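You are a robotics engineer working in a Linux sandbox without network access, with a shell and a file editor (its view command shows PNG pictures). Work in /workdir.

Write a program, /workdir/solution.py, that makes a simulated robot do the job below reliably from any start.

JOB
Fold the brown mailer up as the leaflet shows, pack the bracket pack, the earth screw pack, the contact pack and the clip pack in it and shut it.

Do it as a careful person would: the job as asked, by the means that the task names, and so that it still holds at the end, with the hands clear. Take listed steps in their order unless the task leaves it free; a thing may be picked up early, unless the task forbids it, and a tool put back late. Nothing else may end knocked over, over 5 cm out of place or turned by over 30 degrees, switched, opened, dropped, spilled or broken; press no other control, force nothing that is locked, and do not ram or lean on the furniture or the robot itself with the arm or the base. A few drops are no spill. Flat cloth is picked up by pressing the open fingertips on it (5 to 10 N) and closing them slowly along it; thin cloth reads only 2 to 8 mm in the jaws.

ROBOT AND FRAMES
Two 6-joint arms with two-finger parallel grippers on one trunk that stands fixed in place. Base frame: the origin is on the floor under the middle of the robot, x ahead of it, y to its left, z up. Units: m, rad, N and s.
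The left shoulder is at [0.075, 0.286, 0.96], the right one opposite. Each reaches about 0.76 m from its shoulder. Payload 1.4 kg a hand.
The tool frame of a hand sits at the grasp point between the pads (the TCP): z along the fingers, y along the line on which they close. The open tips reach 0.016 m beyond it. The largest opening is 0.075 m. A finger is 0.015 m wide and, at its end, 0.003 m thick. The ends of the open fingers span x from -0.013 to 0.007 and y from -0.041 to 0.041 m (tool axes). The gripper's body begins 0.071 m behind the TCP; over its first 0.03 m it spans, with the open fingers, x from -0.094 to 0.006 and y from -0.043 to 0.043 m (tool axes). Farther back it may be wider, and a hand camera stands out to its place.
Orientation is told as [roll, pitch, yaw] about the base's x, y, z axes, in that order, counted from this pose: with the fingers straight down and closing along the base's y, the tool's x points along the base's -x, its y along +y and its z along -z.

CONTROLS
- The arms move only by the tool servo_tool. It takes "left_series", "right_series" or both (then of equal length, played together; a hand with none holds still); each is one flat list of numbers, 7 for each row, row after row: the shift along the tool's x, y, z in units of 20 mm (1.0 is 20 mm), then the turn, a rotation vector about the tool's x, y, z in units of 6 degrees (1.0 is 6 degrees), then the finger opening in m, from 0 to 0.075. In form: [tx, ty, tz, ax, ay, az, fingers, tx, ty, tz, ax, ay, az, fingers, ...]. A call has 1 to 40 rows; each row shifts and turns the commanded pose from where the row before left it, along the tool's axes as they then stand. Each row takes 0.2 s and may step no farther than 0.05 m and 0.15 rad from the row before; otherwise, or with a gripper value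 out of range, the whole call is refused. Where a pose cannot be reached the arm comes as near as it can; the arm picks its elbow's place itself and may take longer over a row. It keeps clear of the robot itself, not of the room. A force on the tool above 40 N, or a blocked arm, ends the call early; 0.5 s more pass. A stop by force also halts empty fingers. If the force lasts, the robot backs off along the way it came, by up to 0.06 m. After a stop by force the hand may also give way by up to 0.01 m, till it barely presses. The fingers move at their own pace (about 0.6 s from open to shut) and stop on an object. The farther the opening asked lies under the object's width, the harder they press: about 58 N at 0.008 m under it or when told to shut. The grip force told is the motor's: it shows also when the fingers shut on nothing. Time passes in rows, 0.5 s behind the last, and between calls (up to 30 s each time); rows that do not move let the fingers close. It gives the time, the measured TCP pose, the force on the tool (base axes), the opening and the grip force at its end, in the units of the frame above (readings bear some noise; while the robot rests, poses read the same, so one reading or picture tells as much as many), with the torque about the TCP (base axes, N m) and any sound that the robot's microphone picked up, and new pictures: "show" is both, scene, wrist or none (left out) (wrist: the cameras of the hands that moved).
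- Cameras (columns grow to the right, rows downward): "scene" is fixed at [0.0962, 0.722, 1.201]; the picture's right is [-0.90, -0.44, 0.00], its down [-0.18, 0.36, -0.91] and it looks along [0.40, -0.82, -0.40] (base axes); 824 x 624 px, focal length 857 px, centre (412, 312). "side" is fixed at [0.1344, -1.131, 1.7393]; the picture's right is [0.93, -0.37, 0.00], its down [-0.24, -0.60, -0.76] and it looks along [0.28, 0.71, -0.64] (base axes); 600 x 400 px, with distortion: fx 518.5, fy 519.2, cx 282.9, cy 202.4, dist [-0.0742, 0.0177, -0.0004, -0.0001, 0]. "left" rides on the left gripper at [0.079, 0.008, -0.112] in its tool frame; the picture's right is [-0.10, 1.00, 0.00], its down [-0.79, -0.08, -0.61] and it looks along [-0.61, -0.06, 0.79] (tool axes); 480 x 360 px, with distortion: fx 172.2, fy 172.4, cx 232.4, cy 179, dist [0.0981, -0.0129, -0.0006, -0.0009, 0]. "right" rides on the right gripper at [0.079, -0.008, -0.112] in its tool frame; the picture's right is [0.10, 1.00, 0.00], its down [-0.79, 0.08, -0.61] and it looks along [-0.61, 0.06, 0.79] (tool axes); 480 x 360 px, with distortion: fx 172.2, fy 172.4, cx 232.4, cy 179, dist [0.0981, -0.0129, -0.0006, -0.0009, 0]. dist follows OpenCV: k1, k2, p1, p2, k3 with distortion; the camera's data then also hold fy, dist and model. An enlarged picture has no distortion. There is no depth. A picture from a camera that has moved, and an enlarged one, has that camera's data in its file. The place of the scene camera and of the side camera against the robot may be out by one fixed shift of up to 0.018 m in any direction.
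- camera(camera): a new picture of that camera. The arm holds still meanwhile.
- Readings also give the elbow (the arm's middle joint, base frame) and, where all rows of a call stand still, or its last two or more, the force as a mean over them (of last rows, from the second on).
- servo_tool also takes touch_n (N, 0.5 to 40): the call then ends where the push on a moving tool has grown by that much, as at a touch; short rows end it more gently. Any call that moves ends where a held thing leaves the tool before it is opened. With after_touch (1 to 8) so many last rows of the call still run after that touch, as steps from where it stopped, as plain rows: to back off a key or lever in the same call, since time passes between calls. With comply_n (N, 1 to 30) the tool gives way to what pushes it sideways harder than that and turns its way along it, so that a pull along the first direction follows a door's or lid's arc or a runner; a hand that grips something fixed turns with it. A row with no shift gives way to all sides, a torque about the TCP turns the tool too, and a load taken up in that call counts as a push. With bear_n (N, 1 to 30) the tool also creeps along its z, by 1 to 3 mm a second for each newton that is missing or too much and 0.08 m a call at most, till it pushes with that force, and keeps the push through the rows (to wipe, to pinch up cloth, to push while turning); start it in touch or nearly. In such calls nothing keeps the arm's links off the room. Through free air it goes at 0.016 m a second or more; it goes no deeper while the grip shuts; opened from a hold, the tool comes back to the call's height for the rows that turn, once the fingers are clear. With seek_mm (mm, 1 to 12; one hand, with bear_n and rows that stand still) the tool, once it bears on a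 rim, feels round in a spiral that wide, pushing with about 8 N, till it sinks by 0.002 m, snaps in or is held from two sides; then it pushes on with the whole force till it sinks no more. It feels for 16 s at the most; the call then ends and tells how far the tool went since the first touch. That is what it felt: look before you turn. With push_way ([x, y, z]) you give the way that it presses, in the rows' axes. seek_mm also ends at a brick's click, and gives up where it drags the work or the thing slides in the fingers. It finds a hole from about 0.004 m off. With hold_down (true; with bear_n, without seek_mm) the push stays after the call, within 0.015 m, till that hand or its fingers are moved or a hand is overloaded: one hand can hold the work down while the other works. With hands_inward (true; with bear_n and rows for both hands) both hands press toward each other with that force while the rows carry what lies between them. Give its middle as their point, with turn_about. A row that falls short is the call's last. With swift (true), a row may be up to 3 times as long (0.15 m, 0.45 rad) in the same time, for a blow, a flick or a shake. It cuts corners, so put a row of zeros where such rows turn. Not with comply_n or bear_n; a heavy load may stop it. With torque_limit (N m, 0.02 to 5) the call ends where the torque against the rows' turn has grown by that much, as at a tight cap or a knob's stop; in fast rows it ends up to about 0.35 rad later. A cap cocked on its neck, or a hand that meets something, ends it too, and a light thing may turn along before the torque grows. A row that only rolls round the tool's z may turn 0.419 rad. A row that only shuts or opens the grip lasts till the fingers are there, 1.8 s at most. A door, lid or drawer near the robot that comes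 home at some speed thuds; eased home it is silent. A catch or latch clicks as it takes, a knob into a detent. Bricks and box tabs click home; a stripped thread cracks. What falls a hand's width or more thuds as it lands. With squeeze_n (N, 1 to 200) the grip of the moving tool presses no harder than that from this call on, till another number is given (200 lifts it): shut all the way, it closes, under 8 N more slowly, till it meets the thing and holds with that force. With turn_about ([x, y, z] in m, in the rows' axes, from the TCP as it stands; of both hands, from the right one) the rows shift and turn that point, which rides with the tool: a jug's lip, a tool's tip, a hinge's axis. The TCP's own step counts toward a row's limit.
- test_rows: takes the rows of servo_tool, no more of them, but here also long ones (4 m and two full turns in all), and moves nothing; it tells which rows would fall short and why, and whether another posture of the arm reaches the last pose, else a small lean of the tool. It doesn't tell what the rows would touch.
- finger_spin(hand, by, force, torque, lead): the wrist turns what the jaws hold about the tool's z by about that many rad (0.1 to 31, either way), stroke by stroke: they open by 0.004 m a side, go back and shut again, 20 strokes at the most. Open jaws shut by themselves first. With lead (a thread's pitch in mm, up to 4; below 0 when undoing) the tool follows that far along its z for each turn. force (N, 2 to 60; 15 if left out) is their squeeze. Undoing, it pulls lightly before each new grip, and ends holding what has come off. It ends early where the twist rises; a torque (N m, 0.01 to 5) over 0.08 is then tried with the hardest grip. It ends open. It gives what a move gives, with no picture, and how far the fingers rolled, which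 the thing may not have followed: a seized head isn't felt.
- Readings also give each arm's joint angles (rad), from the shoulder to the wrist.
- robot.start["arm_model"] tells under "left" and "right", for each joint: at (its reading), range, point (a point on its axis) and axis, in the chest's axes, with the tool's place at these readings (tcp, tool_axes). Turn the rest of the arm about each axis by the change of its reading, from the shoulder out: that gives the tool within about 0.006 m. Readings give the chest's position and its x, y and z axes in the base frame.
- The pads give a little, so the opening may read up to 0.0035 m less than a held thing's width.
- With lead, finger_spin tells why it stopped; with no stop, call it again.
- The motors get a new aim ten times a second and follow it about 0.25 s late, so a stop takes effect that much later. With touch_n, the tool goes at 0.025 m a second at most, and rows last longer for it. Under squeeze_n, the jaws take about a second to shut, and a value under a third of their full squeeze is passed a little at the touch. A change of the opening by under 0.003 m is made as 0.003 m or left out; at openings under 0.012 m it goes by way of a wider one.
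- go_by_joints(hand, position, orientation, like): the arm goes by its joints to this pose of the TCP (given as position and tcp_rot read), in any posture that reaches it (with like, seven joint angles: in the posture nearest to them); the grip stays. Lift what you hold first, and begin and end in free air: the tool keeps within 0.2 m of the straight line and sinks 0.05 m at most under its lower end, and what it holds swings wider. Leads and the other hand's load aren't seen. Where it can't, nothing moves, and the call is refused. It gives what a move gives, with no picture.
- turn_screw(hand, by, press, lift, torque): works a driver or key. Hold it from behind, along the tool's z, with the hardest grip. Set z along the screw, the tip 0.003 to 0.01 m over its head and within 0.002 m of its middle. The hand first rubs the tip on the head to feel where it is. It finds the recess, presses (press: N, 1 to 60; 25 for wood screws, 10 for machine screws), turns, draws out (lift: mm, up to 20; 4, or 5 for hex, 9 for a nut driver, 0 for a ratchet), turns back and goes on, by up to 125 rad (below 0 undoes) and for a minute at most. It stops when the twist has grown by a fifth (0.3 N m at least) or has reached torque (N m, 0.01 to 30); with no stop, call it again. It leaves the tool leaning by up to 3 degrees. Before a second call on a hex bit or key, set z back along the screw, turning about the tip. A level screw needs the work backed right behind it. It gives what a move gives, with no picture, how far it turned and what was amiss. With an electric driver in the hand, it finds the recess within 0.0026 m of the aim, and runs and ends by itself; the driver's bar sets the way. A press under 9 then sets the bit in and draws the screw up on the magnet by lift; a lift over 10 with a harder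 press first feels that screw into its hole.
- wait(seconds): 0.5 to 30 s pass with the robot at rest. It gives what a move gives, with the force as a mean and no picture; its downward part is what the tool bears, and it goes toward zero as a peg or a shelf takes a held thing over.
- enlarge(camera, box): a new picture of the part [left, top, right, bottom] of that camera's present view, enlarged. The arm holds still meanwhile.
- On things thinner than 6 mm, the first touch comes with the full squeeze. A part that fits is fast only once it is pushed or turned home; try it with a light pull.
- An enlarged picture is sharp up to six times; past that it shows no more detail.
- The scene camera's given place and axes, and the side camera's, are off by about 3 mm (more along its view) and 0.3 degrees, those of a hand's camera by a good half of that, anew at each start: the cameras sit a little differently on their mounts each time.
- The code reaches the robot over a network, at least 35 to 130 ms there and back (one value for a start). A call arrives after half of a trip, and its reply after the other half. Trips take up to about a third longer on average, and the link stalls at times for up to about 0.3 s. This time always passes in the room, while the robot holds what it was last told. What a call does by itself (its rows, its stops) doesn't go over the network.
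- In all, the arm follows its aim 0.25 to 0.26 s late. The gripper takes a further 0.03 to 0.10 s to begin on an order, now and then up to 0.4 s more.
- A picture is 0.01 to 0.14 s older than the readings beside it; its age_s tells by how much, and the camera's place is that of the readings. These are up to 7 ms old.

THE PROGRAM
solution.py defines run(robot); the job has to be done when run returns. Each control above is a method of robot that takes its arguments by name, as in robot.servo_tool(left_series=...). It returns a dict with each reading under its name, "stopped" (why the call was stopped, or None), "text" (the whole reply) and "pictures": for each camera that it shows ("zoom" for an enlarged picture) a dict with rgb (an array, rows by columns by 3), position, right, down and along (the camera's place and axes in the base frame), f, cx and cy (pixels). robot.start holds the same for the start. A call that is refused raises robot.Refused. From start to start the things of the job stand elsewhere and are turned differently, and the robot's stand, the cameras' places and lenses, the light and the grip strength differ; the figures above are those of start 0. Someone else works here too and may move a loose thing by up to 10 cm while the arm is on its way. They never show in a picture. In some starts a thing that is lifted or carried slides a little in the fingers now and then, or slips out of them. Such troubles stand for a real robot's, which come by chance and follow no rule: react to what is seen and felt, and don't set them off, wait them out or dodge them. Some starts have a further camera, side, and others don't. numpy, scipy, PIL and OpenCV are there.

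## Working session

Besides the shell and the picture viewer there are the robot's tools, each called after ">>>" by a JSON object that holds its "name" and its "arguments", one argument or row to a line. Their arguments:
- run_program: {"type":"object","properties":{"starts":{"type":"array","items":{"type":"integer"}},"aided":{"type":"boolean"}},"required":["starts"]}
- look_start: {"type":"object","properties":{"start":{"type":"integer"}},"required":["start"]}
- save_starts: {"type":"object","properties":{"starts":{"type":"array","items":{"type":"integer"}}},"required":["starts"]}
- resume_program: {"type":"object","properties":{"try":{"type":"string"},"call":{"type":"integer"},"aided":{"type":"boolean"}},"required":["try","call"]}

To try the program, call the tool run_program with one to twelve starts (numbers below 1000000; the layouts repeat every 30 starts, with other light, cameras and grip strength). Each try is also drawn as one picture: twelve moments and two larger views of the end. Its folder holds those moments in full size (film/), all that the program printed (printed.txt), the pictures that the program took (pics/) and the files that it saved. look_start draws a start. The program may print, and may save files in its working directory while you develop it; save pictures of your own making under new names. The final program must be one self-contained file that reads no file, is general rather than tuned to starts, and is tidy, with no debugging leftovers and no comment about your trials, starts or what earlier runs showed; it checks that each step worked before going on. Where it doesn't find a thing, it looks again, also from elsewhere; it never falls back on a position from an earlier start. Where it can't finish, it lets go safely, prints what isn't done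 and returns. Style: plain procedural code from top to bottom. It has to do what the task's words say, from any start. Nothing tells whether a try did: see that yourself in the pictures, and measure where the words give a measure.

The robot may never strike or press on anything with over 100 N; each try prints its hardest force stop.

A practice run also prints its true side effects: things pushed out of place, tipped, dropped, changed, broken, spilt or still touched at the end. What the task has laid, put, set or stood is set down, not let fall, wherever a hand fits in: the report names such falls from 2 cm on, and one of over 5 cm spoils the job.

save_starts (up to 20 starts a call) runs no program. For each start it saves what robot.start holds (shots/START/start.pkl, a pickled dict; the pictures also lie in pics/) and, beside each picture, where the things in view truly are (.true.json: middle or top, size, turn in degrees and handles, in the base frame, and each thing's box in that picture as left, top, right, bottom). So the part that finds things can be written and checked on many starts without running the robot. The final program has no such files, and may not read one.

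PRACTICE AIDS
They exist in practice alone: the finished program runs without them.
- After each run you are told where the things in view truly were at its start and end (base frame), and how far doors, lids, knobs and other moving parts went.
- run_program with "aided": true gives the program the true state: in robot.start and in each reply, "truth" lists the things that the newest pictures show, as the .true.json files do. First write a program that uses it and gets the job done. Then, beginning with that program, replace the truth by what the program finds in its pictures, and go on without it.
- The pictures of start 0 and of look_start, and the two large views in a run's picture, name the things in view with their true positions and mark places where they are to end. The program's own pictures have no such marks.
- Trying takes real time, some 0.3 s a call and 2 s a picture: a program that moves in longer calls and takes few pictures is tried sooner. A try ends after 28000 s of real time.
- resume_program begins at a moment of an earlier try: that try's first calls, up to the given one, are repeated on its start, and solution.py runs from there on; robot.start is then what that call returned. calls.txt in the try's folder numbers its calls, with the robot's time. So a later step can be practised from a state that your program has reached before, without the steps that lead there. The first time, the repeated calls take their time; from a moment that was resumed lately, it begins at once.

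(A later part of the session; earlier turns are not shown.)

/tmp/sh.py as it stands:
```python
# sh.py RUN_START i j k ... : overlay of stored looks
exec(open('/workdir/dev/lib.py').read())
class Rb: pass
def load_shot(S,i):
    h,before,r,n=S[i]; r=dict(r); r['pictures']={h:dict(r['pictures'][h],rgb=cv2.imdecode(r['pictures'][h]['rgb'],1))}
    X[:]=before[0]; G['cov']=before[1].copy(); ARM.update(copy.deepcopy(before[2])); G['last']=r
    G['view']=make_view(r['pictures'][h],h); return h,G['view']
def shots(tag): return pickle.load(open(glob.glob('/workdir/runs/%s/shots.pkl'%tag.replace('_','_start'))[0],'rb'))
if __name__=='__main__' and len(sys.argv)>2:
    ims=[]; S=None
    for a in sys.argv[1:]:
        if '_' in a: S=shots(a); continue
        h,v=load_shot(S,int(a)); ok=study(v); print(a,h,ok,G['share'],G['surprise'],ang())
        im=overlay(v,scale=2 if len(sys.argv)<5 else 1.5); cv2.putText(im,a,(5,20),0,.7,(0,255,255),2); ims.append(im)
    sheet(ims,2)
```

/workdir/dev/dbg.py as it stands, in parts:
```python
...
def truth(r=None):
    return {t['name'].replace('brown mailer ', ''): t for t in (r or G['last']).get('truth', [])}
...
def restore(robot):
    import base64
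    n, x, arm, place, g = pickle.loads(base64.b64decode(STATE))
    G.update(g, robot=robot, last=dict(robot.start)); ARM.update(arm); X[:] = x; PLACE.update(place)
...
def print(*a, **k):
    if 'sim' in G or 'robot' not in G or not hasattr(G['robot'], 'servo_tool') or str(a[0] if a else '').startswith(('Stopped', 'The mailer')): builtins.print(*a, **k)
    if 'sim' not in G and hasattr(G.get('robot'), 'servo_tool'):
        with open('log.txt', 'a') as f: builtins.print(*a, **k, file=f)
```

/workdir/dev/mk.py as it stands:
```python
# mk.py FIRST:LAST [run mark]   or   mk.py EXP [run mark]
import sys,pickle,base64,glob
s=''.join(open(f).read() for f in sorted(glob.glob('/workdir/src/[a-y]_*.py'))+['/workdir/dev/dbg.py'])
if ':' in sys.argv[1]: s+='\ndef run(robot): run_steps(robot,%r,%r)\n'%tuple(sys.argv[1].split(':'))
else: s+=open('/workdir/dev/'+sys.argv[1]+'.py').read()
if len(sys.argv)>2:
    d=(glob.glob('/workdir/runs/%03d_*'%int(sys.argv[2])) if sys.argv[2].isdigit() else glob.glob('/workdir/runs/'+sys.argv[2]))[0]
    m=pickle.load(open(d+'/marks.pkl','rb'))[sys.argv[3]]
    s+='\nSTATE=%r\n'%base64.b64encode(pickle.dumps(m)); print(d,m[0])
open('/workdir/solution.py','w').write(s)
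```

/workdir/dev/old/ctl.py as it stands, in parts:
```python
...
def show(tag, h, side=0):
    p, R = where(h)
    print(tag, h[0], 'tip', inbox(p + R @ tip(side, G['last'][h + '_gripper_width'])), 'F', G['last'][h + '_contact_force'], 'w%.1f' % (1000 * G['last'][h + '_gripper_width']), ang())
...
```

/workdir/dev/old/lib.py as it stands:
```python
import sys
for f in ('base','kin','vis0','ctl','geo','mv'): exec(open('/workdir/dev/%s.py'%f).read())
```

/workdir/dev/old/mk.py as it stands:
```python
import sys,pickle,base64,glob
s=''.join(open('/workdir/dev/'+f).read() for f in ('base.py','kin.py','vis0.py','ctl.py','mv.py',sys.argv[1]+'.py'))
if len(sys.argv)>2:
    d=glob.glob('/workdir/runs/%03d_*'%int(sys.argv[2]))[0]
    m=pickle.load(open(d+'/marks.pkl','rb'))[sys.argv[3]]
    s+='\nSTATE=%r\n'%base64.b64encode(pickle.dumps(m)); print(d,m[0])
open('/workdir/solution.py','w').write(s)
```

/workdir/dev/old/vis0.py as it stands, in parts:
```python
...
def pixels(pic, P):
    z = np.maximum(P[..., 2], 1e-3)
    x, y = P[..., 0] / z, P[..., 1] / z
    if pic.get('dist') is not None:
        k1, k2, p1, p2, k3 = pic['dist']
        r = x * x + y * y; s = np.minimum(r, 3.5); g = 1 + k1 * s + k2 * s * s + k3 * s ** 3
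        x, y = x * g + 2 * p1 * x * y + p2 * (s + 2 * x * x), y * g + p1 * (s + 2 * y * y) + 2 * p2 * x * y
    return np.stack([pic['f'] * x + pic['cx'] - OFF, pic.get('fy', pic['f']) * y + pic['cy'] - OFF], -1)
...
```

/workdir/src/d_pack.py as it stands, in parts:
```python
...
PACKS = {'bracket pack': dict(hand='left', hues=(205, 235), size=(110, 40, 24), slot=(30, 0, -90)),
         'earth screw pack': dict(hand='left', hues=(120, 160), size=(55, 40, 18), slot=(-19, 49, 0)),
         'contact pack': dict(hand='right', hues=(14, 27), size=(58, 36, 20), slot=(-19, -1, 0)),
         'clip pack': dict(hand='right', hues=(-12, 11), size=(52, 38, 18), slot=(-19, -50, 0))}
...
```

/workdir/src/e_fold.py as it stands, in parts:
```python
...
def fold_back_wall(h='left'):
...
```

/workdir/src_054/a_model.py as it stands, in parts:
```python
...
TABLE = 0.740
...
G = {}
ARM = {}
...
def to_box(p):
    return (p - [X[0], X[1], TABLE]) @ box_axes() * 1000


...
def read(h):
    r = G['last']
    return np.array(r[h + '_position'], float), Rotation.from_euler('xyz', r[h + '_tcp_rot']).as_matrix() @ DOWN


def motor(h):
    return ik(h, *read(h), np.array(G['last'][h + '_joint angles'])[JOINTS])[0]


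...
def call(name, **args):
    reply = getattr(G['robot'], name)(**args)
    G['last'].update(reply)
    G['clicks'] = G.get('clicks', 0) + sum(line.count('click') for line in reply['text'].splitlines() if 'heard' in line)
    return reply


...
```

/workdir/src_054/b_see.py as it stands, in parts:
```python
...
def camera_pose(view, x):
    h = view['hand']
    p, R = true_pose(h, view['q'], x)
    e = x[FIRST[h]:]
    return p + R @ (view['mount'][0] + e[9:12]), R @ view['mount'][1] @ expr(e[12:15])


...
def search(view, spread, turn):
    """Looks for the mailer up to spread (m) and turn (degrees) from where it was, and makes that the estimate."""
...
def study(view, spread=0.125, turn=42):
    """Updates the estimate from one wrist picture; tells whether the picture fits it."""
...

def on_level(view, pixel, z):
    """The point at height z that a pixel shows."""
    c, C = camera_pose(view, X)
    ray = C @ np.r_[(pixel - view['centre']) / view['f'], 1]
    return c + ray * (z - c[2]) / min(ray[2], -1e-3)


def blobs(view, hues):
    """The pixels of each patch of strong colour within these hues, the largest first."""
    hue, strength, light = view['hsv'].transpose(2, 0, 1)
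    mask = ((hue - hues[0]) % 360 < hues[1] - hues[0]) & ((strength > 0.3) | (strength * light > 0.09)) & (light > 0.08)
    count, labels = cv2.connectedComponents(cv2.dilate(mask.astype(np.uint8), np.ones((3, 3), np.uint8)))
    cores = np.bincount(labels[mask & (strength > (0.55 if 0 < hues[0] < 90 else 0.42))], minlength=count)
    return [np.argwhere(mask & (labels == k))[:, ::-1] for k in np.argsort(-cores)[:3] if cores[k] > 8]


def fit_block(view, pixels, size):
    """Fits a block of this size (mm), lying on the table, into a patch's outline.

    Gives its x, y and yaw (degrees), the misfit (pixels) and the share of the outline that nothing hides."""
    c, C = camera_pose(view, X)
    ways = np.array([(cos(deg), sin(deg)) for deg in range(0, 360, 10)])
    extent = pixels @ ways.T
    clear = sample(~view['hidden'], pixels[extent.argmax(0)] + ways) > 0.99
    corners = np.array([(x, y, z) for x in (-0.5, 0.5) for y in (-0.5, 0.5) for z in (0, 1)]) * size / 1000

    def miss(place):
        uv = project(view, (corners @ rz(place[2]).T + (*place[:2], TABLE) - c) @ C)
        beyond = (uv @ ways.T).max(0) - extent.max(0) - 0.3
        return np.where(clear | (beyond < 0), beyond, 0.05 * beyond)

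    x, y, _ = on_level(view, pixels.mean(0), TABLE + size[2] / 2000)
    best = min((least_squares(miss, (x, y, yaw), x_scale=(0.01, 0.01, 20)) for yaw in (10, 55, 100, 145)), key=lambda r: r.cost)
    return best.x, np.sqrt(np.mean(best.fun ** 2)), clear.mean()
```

```bash
cd /workdir && cat > dev/e35.py <<'E'

_note = note
def note(tag, h=None, finger=0):
    _note(tag, h, finger)
    if h == 'left':
        a = ARM[h]
        print('   q', a['q'].round(2), 'dq', ((motor(h) - a['q']) * 1000).round(), 'way', a['way'].round(1), 'lag', (a['lag'] * 1000).round(), 'bias', (a['bias'] * 1000).round(), 'F', G['last']['left_contact_force'], G['last']['left_elbow'])
        call('camera', camera='scene')
    if tag == 'free': raise SystemExit
def run(robot):
    restore(robot)
    try: fold_back_wall()
    except SystemExit: pass
E
python dev/mk.py e35 058_start31 fold_front_wall
```

```text
/workdir/runs/058_start31 172
```

>>> {"name": "resume_program", "arguments": {
  "try": "058_start31",
  "call": 172,
  "aided": true
}}

```text
start 31: the program ran to its end; ended at 346 s after 24 calls; force stops 0; side effects: so box flap is still touched; picture: runs/059_start31/film.png
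truly, at the start (base frame, m): brown mailer middle [0.43, -0.133, 0.741], turned -86.0 degrees; bracket pack middle [0.555, 0.217, 0.752], turned 19.0 degrees; brown mailer inside top [0.434, -0.133, 0.743], turned -86.0 degrees; earth screw pack middle [0.413, 0.189, 0.749], turned -63.0 degrees; contact pack middle [0.507, -0.487, 0.75], turned -32.0 degrees; clip pack middle [0.376, -0.421, 0.749], turned -112.0 degrees; brown mailer right front ear middle [0.347, -0.266, 0.741], turned to -0.0 degrees (shut 90.0, open 0.0); brown mailer left front ear middle [0.331, -0.012, 0.741], turned to -0.0 degrees (shut 90.0, open 0.0); brown mailer right outer wall middle [0.439, -0.268, 0.741], turned to 0.0 degrees (shut 90.0, open 0.0); brown mailer front wall middle [0.338, -0.139, 0.741], turned to 0.0 degrees (shut 90.0, open 0.0); brown mailer right wall top middle [0.441, -0.302, 0.741], turned to 0.0 degrees (shut 90.0, open 0.0); brown mailer right inner wall middle [0.443, -0.337, 0.741], turned to 0.0 degrees (shut 90.0, open 0.0); brown mailer left wall top middle [0.42, 0.037, 0.741], turned to 0.0 degrees (shut 90.0, open 0.0); brown mailer left outer wall middle [0.422, 0.002, 0.741], turned to 0.0 degrees (shut 90.0, open 0.0); brown mailer left inner wall middle [0.418, 0.071, 0.741], turned to 0.0 degrees (shut 90.0, open 0.0); brown mailer right back ear middle [0.53, -0.254, 0.741], turned to 0.0 degrees (shut 90.0, open 0.0)
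truly, at the end (base frame, m): brown mailer middle [0.384, -0.013, 0.759], turned -68.0 degrees; bracket pack middle [0.462, 0.342, 0.752], turned 1.0 degrees; brown mailer inside top [0.387, -0.012, 0.761], turned -68.0 degrees; earth screw pack middle [0.401, 0.421, 0.749], turned 1.0 degrees; contact pack middle [0.507, -0.487, 0.75], turned -32.0 degrees; clip pack middle [0.376, -0.421, 0.749], turned -112.0 degrees; brown mailer left lid wing middle [0.507, 0.159, 0.812], turned to -0.1 degrees (shut 90.0, open 0.0); brown mailer tuck flap middle [0.627, 0.083, 0.835], turned to 0.0 degrees (shut 90.0, open 0.0); brown mailer front wall middle [0.317, -0.04, 0.773], turned to 80.5 degrees (shut 90.0, open 0.0); brown mailer lid middle [0.549, 0.052, 0.808], turned to 1.9 degrees (shut 90.0, open 0.0); brown mailer left back ear middle [0.419, 0.138, 0.785], turned to 0.2 degrees (shut 90.0, open 0.0); brown mailer right front ear middle [0.365, -0.159, 0.769], turned to -0.6 degrees (shut 90.0, open 0.0); brown mailer back wall middle [0.468, 0.02, 0.782], turned to 2.0 degrees (shut 90.0, open 0.0); brown mailer left front ear middle [0.27, 0.078, 0.776], turned to -0.6 degrees (shut 90.0, open 0.0); brown mailer right outer wall middle [0.434, -0.138, 0.756], turned to 1.5 degrees (shut 90.0, open 0.0); brown mailer left outer wall middle [0.334, 0.112, 0.759], turned to -6.2 degrees (shut 90.0, open 0.0)
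truly, parts that move: brown mailer right front ear turns from 90 (shut) to 0 (open) degrees: -0 at the start, -5.6 to -0 on the way, -0.6 at the end; brown mailer left front ear turns from 90 (shut) to 0 (open) degrees: -0 at the start, -5.6 to -0 on the way, -0.6 at the end; brown mailer right outer wall turns from 90 (shut) to 0 (open) degrees: 0 at the start, 0 to 1.5 on the way, 1.5 at the end; brown mailer front wall turns from 90 (shut) to 0 (open) degrees: 0 at the start, 0 to 137.5 on the way, 80.5 at the end; brown mailer right wall top turns from 90 (shut) to 0 (open) degrees: 0 at the start, -0.1 to 0 on the way, -0.1 at the end; brown mailer right inner wall turns from 90 (shut) to 0 (open) degrees: 0 at the start, 0 to 0.1 on the way, 0.1 at the end; brown mailer left wall top turns from 90 (shut) to 0 (open) degrees: 0 at the start, -2.8 to 0 on the way, -2.8 at the end; brown mailer left outer wall turns from 90 (shut) to 0 (open) degrees: 0 at the start, -27.3 to 0.1 on the way, -6.2 at the end
```

```bash
cd /workdir && cat runs/059_start31/log.txt | sed -E 's/ +/ /g; s/; the commanded.*//' | cut -c1-260; ls runs/059_start31/pics
```

```text
 resync r True [ 1. -0. -0.]
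 look#0 r OK 0.87 4 moved [-0.1 0.8 -0.4] err [ 8. -3. -0.] 
grip r [-65.8 1.7 16.8] e [-1 -2 -3] w2.2 fwa=80 | 410 -1 0 a15 t0 TIGHT l4:0.12
 look#1 l OK 0.93 0 moved [ 1.3 -1.8 -0. ] err [ 6. -2. -0.] 
tilt r [-36.6 54.8 149. ] e [ 3 -9 -8] w2.2 bwa=3 fwa=75 liwa=-2 lowa=-27 lwto=-3 | 423 -47 116 a19 t32 
beside l [275.5 90.9 122.2] e [3 2 4] w74.0 bwa=2 fwa=78 lowa=-10 li=2 | 415 -45 120 a18 t33 
 q [-0.06 1.22 0.8 0.72 0.57 0.82] dq [ -4. -0. -18. 13. 2. -8.] way [ 1. 1. 0.9 -1. 1. 1. ] lag [ 7. 25. 25. 28. 13. 15.] bias [-1. -7. 6. -5. 0. 1.] F [1.7, 1.2, 2.7] [0.328, 0.3169, 1.05]
in l [272.3 35.9 100.8] e [ 3 -2 10] w74.0 bwa=2 fwa=78 lowa=-10 li=2 | 415 -45 120 a18 t33 
 q [0.03 1.33 0.69 0.6 0.62 0.95] dq [ 0. 6. -42. 16. -9. -6.] way [ 1. 1. -1. -1. 1. 1.] lag [ 7. 25. 25. 28. 13. 15.] bias [-1. -7. 6. -5. 0. 1.] F [-9.3, -0.2, 2.5] [0.337, 0.292, 1.0189]
fork l [278. 34.1 108.3] e [ 7 -2 14] w24.1 bwa=2 fwa=80 lowa=-10 li=2 | 415 -45 122 a18 t32 
 q [0.03 1.34 0.67 0.62 0.62 0.94] dq [ -1. 2. -51. 12. 0. -2.] way [ 1. 1. -1. 1. 1. -1.] lag [ 7. 25. 25. 28. 13. 15.] bias [-1. -7. 6. -5. 0. 1.] F [1.1, -0.1, 1.5] [0.337, 0.2919, 1.02]
level l [231.8 64.7 88.2] e [-3 3 -9] w24.1 bwa=2 fwa=94 llwi=3 lowa=-3 li=2 | 377 -17 15 a23 t12 
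 q [-0. 1.07 1.59 -0.73 0.52 0.83] dq [-1. 1. 16. 31. 14. -8.] way [-1. 1. 1. -1. -1. 1.] lag [ 7. 25. 25. 28. 13. 15.] bias [-1. -7. 6. -5. 0. 1.] F [-0.6, -0.3, 2.1] [0.311, 0.301, 1.088]
free l [226.5 66.4 86.5] e [ -8 5 -11] w24.1 bwa=2 fwa=80 lowa=-6 li=2 | 384 -13 18 a22 t14 
 q [-0. 1.07 1.59 -0.73 0.52 0.83] dq [-2. 2. 38. -2. 1. 1.] way [-1. 1. 1. -1. -1. 1.] lag [ 7. 25. 25. 28. 13. 15.] bias [-1. -7. 6. -5. 0. 1.] F [-5.6, 0.4, 3.2] [0.3111, 0.3011, 1.0871]
208_left.json
208_left.png
213_right.json
213_right.png
220_left.json
220_left.png
223_scene.json
223_scene.png
225_scene.json
225_scene.png
227_scene.json
227_scene.png
229_scene.json
229_scene.png
233_scene.json
233_scene.png
```

```bash
cd /workdir && python -c "
import cv2,numpy as np
ims=[cv2.imread('runs/059_start31/pics/%d_scene.png'%i) for i in (223,225,227,229)]
im=np.vstack([np.hstack(ims[:2]),np.hstack(ims[2:])]); cv2.imwrite('/tmp/l.png',im)"
```

```text
(no output)
```

View /tmp/l.png

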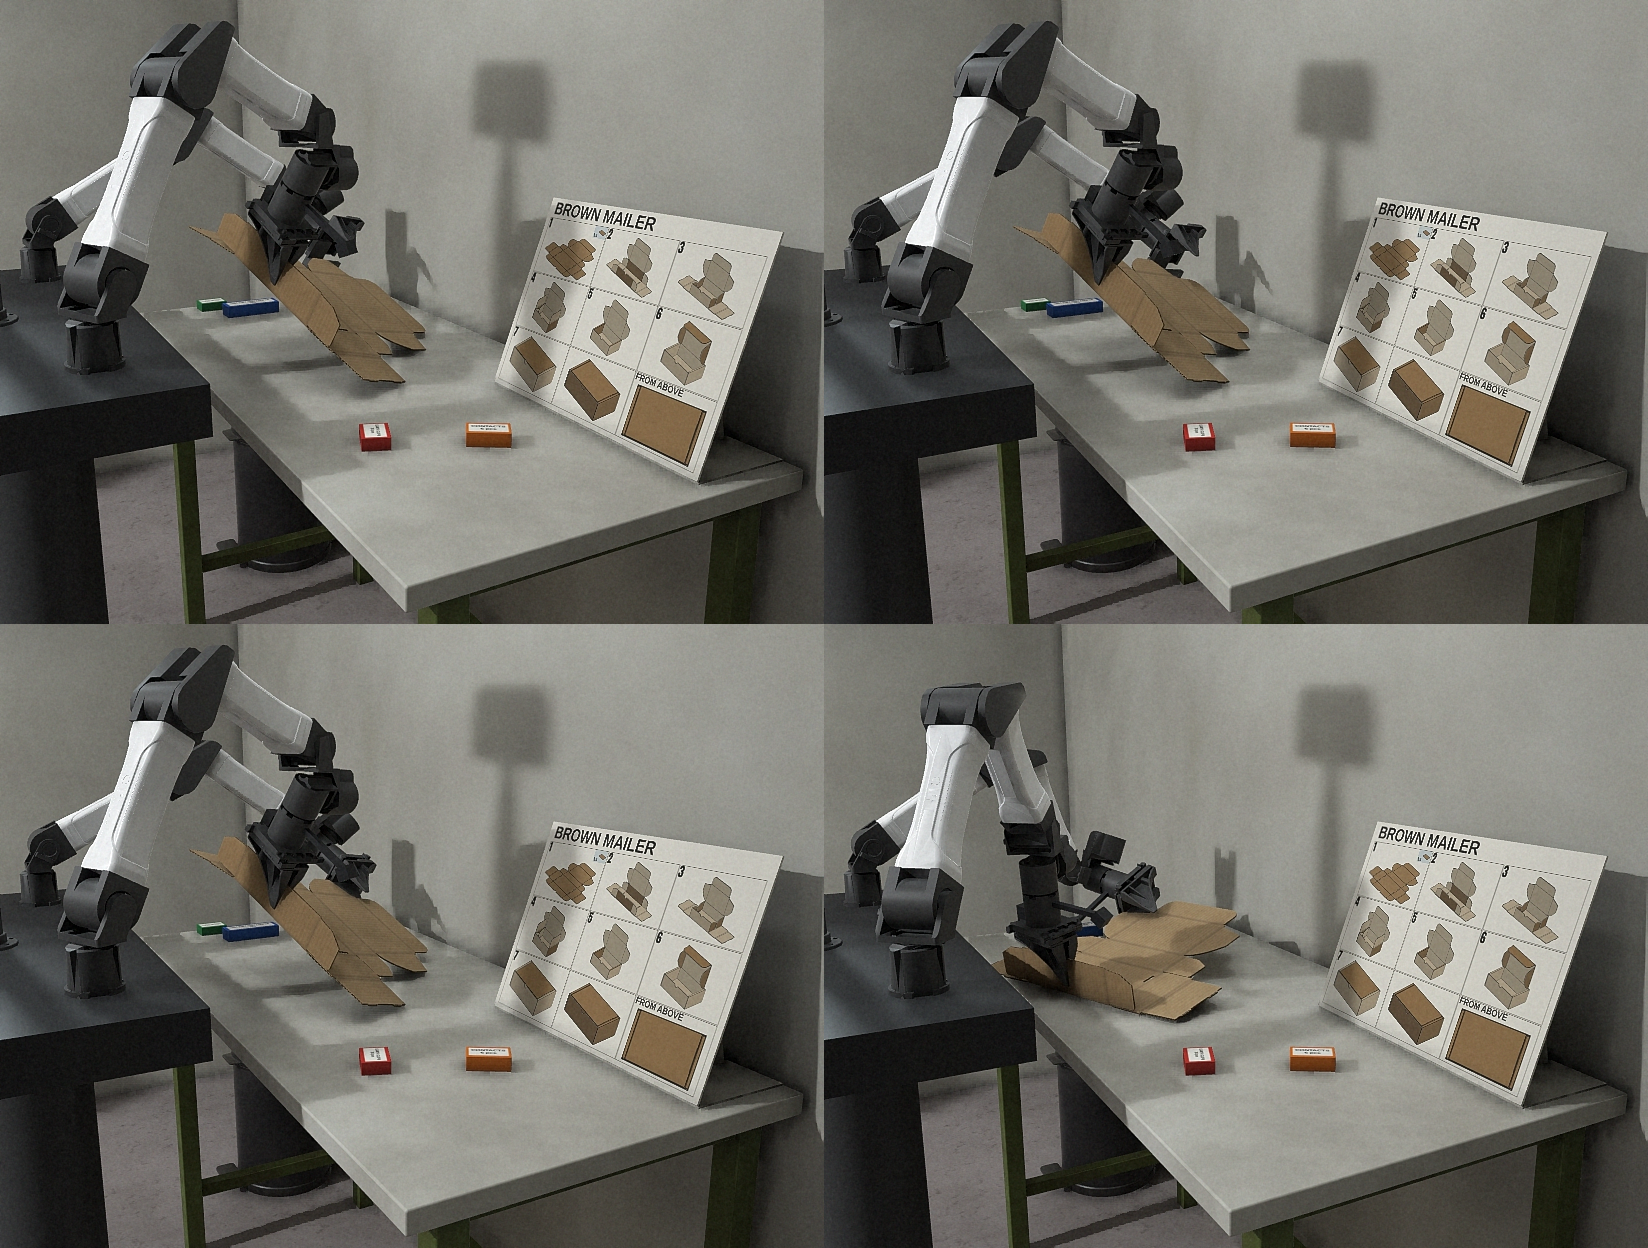

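```bash
cd /workdir && grep -n -B3 -A6 "^40 l.*left the tool" runs/058_*/log.txt | sed -E 's/runs\/058_start//; s/\/log.txt//; s/ [lr](iwa|owa|wto)=[0-9\/]+//g; s/ +/ /g; s/ STOP stopped.*/ STOP/; s/ \| .* t[0-9]+//' | grep -v resync | cut -c1-120 | head -40; for s in 15 22 28 31 35 36 37 38 40 42 43 44; do echo -n "$s: "; grep "MARK front" runs/058_start$s/log.txt | grep -o "fwa=[0-9]*" | tr '\n' ' '; echo; done
```

```text
31-85-21 l [-15.6 65.1 5.1] e [ 2 3 -1] w48.1 fwa=101 
31-86-30 l [-15.2 64.4 4.8] e [ 2 2 -2] w40.5 fwa=114 
31-87-39 l [-14.5 63.5 4.4] e [ 3 2 -3] w31.7 fwa=128 
31:88:40 l [-20.3 64. 7.3] e [0 0 0] w23.8 fwa=132 STOP
31-89-open l [-18.9 64.4 4.3] e [-3 2 -1] w72.7 fwa=84 
31-91-done l [-16.8 62.5 91.9] e [-1 1 0] w73.4 fwa=61 
31-92- look#26 l OK 0.89 4 moved [-5.6 1. 0.3] err [ 8. -2. -0.] fwa=61/61
31-93-MARK front 154 t=278 fwa=61
31-94- look#27 l OK 0.91 3 moved [ 0.4 0. -0.4] err [ 8. -2. -0.] 
--
35-92-30 l [-15.7 39.1 2.7] e [ 1 4 -3] w40.8 fwa=116 
35-93-39 l [-15.8 39.7 2.2] e [ 1 4 -5] w32.8 fwa=129 
35-94-40 l [-18.8 39.6 2.1] e [-1 4 -4] w25.0 fwa=138 lfea=-6 rfea=-6 
35:95:40 l [-26.8 39.9 8.4] e [0 0 0] w21.3 fwa=134 STOP
35-96-open l [-23.4 40. 4.6] e [-7 4 0] w74.2 fwa=79 
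35-98-done l [-12.9 32.7 94.4] e [ 2 -2 2] w75.0 fwa=79 
35-99- look#26 l OK 0.87 4 moved [-4. -0. -0.] err [-2. 1. -0.] fwa=78/79
35-100-MARK front 166 t=293 fwa=79
35-101-MARK fold_front_wall 166 t=293 fwa=79
--
38-96-21 l [-19.4 36.2 3.4] e [-2 3 -2] w45.1 fwa=104 
38-97-30 l [-18.4 36.2 2.8] e [ 0 3 -4] w35.8 fwa=119 
38-98-39 l [-18.1 36.2 2.3] e [-1 3 -4] w27.9 fwa=135 
38:99:40 l [-27.9 35.9 10. ] e [0 0 0] w20.8 fwa=133 STOP
38-100-open l [-23.5 36.5 5.2] e [-7 3 1] w74.4 fwa=79 
38-102-done l [-14. 33.4 94. ] e [1 1 2] w75.0 fwa=78 
38-103- look#28 l OK 0.92 2 moved [-2.2 -0.8 0.3] err [-5. 4. 1.] fwa=77/78
38-104-MARK front 174 t=327 fwa=78
38-105- look#29 l OK 0.91 2 moved [ 0.6 0.3 -0.4] err [-5. 4. 1.] 
--
38-109-21 l [-17.5 38.1 3.1] e [ 0 5 -2] w44.7 fwa=105 
38-110-30 l [-16.3 38.1 2.6] e [ 1 5 -3] w37.9 fwa=118 
38-111-39 l [-15.8 38. 2.2] e [ 1 5 -5] w29.5 fwa=134 
38:112:40 l [-27.8 38.1 9.9] e [0 0 0] w20.6 fwa=133 STOP
38-113-open l [-18.9 38. 4.9] e [-3 5 0] w74.0 fwa=79 
38-115-done l [-15. 35.1 89.3] e [ 0 2 -2] w74.5 fwa=79 
38-116- look#30 l OK 0.91 3 moved [-6.8 -0.7 0.3] err [-5. 4. 0.] fwa=78/79
38-117-MARK front 193 t=360 fwa=79
38-118-MARK fold_front_wall 193 t=360 fwa=79
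--
15: fwa=23 fwa=38 fwa=77 fwa=82 
22: fwa=7 fwa=24 fwa=38 fwa=74 fwa=81 
28: fwa=5 fwa=24 fwa=74 fwa=81 
31: fwa=22 fwa=38 fwa=74 fwa=61 fwa=81 
35: fwa=22 fwa=37 fwa=75 fwa=76 fwa=79 
36: fwa=22 fwa=37 fwa=75 fwa=80 
37: fwa=21 fwa=36 fwa=74 fwa=80 
38: fwa=21 fwa=33 fwa=70 fwa=75 fwa=78 fwa=79 
40: fwa=22 fwa=37 fwa=77 fwa=78 fwa=81 
42: fwa=5 fwa=24 fwa=38 fwa=76 fwa=76 fwa=81 
43: fwa=8 fwa=27 fwa=74 fwa=78 fwa=81 
44: fwa=21 fwa=36 fwa=74 fwa=79 
```

```bash
cd /workdir && python - <<'E'
import re
p='src/b_see.py'; s=open(p).read()
s=s.replace('''def on_level(view, pixel, z):
    """The point at height z that a pixel shows."""
    c, C = camera_pose(view, X)
    ray = C @ np.r_[(pixel - view['centre']) / view['f'], 1]
    return c + ray * (z - c[2]) / min(ray[2], -1e-3)


def blobs(view, hues):
    """The pixels of each patch of strong colour within these hues, the largest first."""''','''def on_level(view, pixels, z):
    """The points at height z that these pixels show."""
    c, C = camera_pose(view, X)
    rays = np.c_[(pixels - view['centre']) / view['f'], np.ones(len(pixels))] @ C.T
    return c + rays * (z - c[2]) / np.minimum(rays[:, 2:], -1e-3)


def blobs(view, hues, core):
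    """The pixels of each patch of colour within these hues and somewhere as strong as core, the largest first."""''')
s=s.replace("labels[mask & (strength > (0.55 if 0 < hues[0] < 90 else 0.42))]","labels[mask & (strength > core)]")
s=s.replace("x, y, _ = on_level(view, pixels.mean(0), TABLE + size[2] / 2000)","x, y, _ = on_level(view, pixels, TABLE + size[2] / 2000).mean(0)")
open(p,'w').write(s)
E
cat dev/lib.py | head -20
cat > /tmp/ip.py <<'E'
import sys; A=sys.argv[1:]; sys.argv=sys.argv[:1]
exec(open('/tmp/sh.py').read())
for a in A:
    L=open('/workdir/runs/%s/log.txt'%a.replace('_','_start')).read().split('\n'); S=shots(a)
    idx=sorted({int(re.search(r'#(\d+)',L[i-1])[1]) for i,l in enumerate(L) if l.startswith('  packed') and 'look#' in L[i-1] and 'OK' in L[i-1]})
    for i in idx:
        h,v=load_shot(S,i); study(v); T=truth()
        for n in PACKS:
            t=T.get(n); ins=bool(t) and (abs(to_box(np.array(t['centre']))[:2])<(56,94)).all()
            best=(0,)
            for p in blobs(v,PACKS[n]['hues'],0.55 if n[:3]=='con' else 0.3):
                P=to_box(on_level(v,p,TABLE+.018))[:,:2]; P=P[(abs(P)<(60,97)).all(1)]
                if len(P)>best[0]: best=(len(P),*np.sort(np.ptp(P,axis=0)).round().astype(int))
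            if ins or best[0]: print('IN ' if ins else 'OUT',n[:3],*best,a,i)
E
sed -i '1s/^/import re\n/' /tmp/ip.py
python /tmp/ip.py 058_15 058_22 058_28 058_31 058_35 058_36 058_37 058_38 058_40 058_42 058_43 058_44 > /tmp/ip.txt; grep OUT /tmp/ip.txt | sort -k3 -n -r | head; for k in bra ear con cli; do grep "IN  $k" /tmp/ip.txt | sort -k3 -n | head -5; done
```

```text
import sys,glob
for f in sorted(glob.glob('/workdir/src/[a-y]_*.py'))+['/workdir/dev/dbg.py','/workdir/dev/geo.py']: exec(compile(open(f).read(),f,'exec'))
OUT cli 21 6 46 058_35 65
OUT cli 21 13 40 058_43 74
OUT cli 20 7 42 058_44 68
OUT cli 20 15 44 058_43 73
OUT cli 16 7 37 058_44 67
OUT cli 16 7 34 058_28 74
OUT cli 14 3 39 058_38 69
OUT cli 14 2 38 058_38 70
OUT cli 14 2 38 058_37 68
OUT cli 14 2 36 058_15 72
IN  bra 247 56 91 058_37 60
IN  bra 665 46 119 058_43 76
IN  bra 668 46 119 058_43 73
IN  bra 672 46 118 058_43 74
IN  bra 686 49 119 058_38 72
IN  ear 86 5 44 058_43 70
IN  ear 90 5 46 058_44 64
IN  ear 94 5 47 058_36 64
IN  ear 95 6 46 058_42 62
IN  ear 103 11 46 058_43 74
IN  con 388 51 60 058_31 73
IN  con 389 50 60 058_31 72
IN  con 467 50 58 058_35 65
IN  con 468 51 61 058_37 67
IN  con 476 50 58 058_35 66
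IN  cli 309 43 55 058_31 75
IN  cli 345 42 50 058_36 70
IN  cli 400 42 55 058_42 68
IN  cli 403 43 53 058_43 76
IN  cli 415 46 58 058_35 68
```

```bash
cd /workdir && cat > /tmp/ip.py <<'E'
import re
import sys; A=sys.argv[1:]; sys.argv=sys.argv[:1]
exec(open('/tmp/sh.py').read())
R={}
for a in A:
    L=open('/workdir/runs/%s/log.txt'%a.replace('_','_start')).read().split('\n'); S=shots(a)
    idx=sorted({int(re.search(r'#(\d+)',L[i-1])[1]) for i,l in enumerate(L) if l.startswith('  packed') and 'look#' in L[i-1] and 'OK' in L[i-1]})
    for i in idx:
        h,v=load_shot(S,i); study(v); T=truth(); hue,st,li=v['hsv'].transpose(2,0,1)
        for n in PACKS:
            t=T.get(n); ins=bool(t) and (abs(to_box(np.array(t['centre']))[:2])<(56,94)).all(); hs=PACKS[n]['hues']
            for thr in (.15,.2,.3,.42,.5,.55,.6,.65):
                p=np.argwhere(((hue-hs[0])%360<hs[1]-hs[0])&(st>thr)&(li>.08))[:,::-1]
                P=to_box(on_level(v,p,TABLE+.018))[:,:2]
                R.setdefault((n,thr),{}).setdefault(bool(ins),[]).append(int((abs(P)<(60,97)).all(1).sum()))
for k,r in R.items(): print(k,'OUT',sorted(r[False])[-3:],'IN',sorted(r[True])[:3],int(np.median(r[True])))
E
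python /tmp/ip.py 058_15 058_22 058_28 058_31 058_35 058_36 058_37 058_38 058_40 058_42 058_43 058_44
```

```text
('bracket pack', 0.15) OUT [0, 0, 0] IN [202, 571, 573] 709
('bracket pack', 0.2) OUT [0, 0, 0] IN [169, 506, 509] 657
('bracket pack', 0.3) OUT [0, 0, 0] IN [118, 431, 442] 558
('bracket pack', 0.42) OUT [0, 0, 0] IN [86, 322, 324] 413
('bracket pack', 0.5) OUT [0, 0, 0] IN [68, 256, 256] 344
('bracket pack', 0.55) OUT [0, 0, 0] IN [55, 205, 211] 305
('bracket pack', 0.6) OUT [0, 0, 0] IN [40, 156, 162] 255
('bracket pack', 0.65) OUT [0, 0, 0] IN [21, 90, 97] 194
('earth screw pack', 0.15) OUT [0, 0, 0] IN [90, 91, 91] 142
('earth screw pack', 0.2) OUT [0, 0, 0] IN [75, 78, 78] 114
('earth screw pack', 0.3) OUT [0, 0, 0] IN [56, 59, 59] 88
('earth screw pack', 0.42) OUT [0, 0, 0] IN [0, 30, 30] 56
('earth screw pack', 0.5) OUT [0, 0, 0] IN [0, 0, 0] 32
('earth screw pack', 0.55) OUT [0, 0, 0] IN [0, 0, 0] 20
('earth screw pack', 0.6) OUT [0, 0, 0] IN [0, 0, 0] 10
('earth screw pack', 0.65) OUT [0, 0, 0] IN [0, 0, 0] 2
('contact pack', 0.15) OUT [146, 153, 163] IN [395, 398, 471] 557
('contact pack', 0.2) OUT [98, 116, 121] IN [385, 385, 421] 503
('contact pack', 0.3) OUT [55, 64, 76] IN [352, 357, 358] 442
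('contact pack', 0.42) OUT [15, 17, 21] IN [303, 304, 304] 385
('contact pack', 0.5) OUT [9, 11, 15] IN [239, 252, 256] 323
('contact pack', 0.55) OUT [6, 7, 8] IN [170, 174, 191] 285
('contact pack', 0.6) OUT [4, 4, 4] IN [134, 134, 139] 207
('contact pack', 0.65) OUT [0, 0, 1] IN [109, 112, 115] 145
('clip pack', 0.15) OUT [23, 27, 30] IN [327, 352, 389] 418
('clip pack', 0.2) OUT [19, 20, 22] IN [318, 327, 357] 391
('clip pack', 0.3) OUT [16, 16, 18] IN [254, 302, 303] 329
('clip pack', 0.42) OUT [9, 11, 12] IN [200, 232, 232] 263
('clip pack', 0.5) OUT [2, 2, 4] IN [176, 181, 186] 213
('clip pack', 0.55) OUT [0, 0, 0] IN [151, 165, 167] 183
('clip pack', 0.6) OUT [0, 0, 0] IN [111, 122, 123] 141
('clip pack', 0.65) OUT [0, 0, 0] IN [73, 76, 76] 102
```

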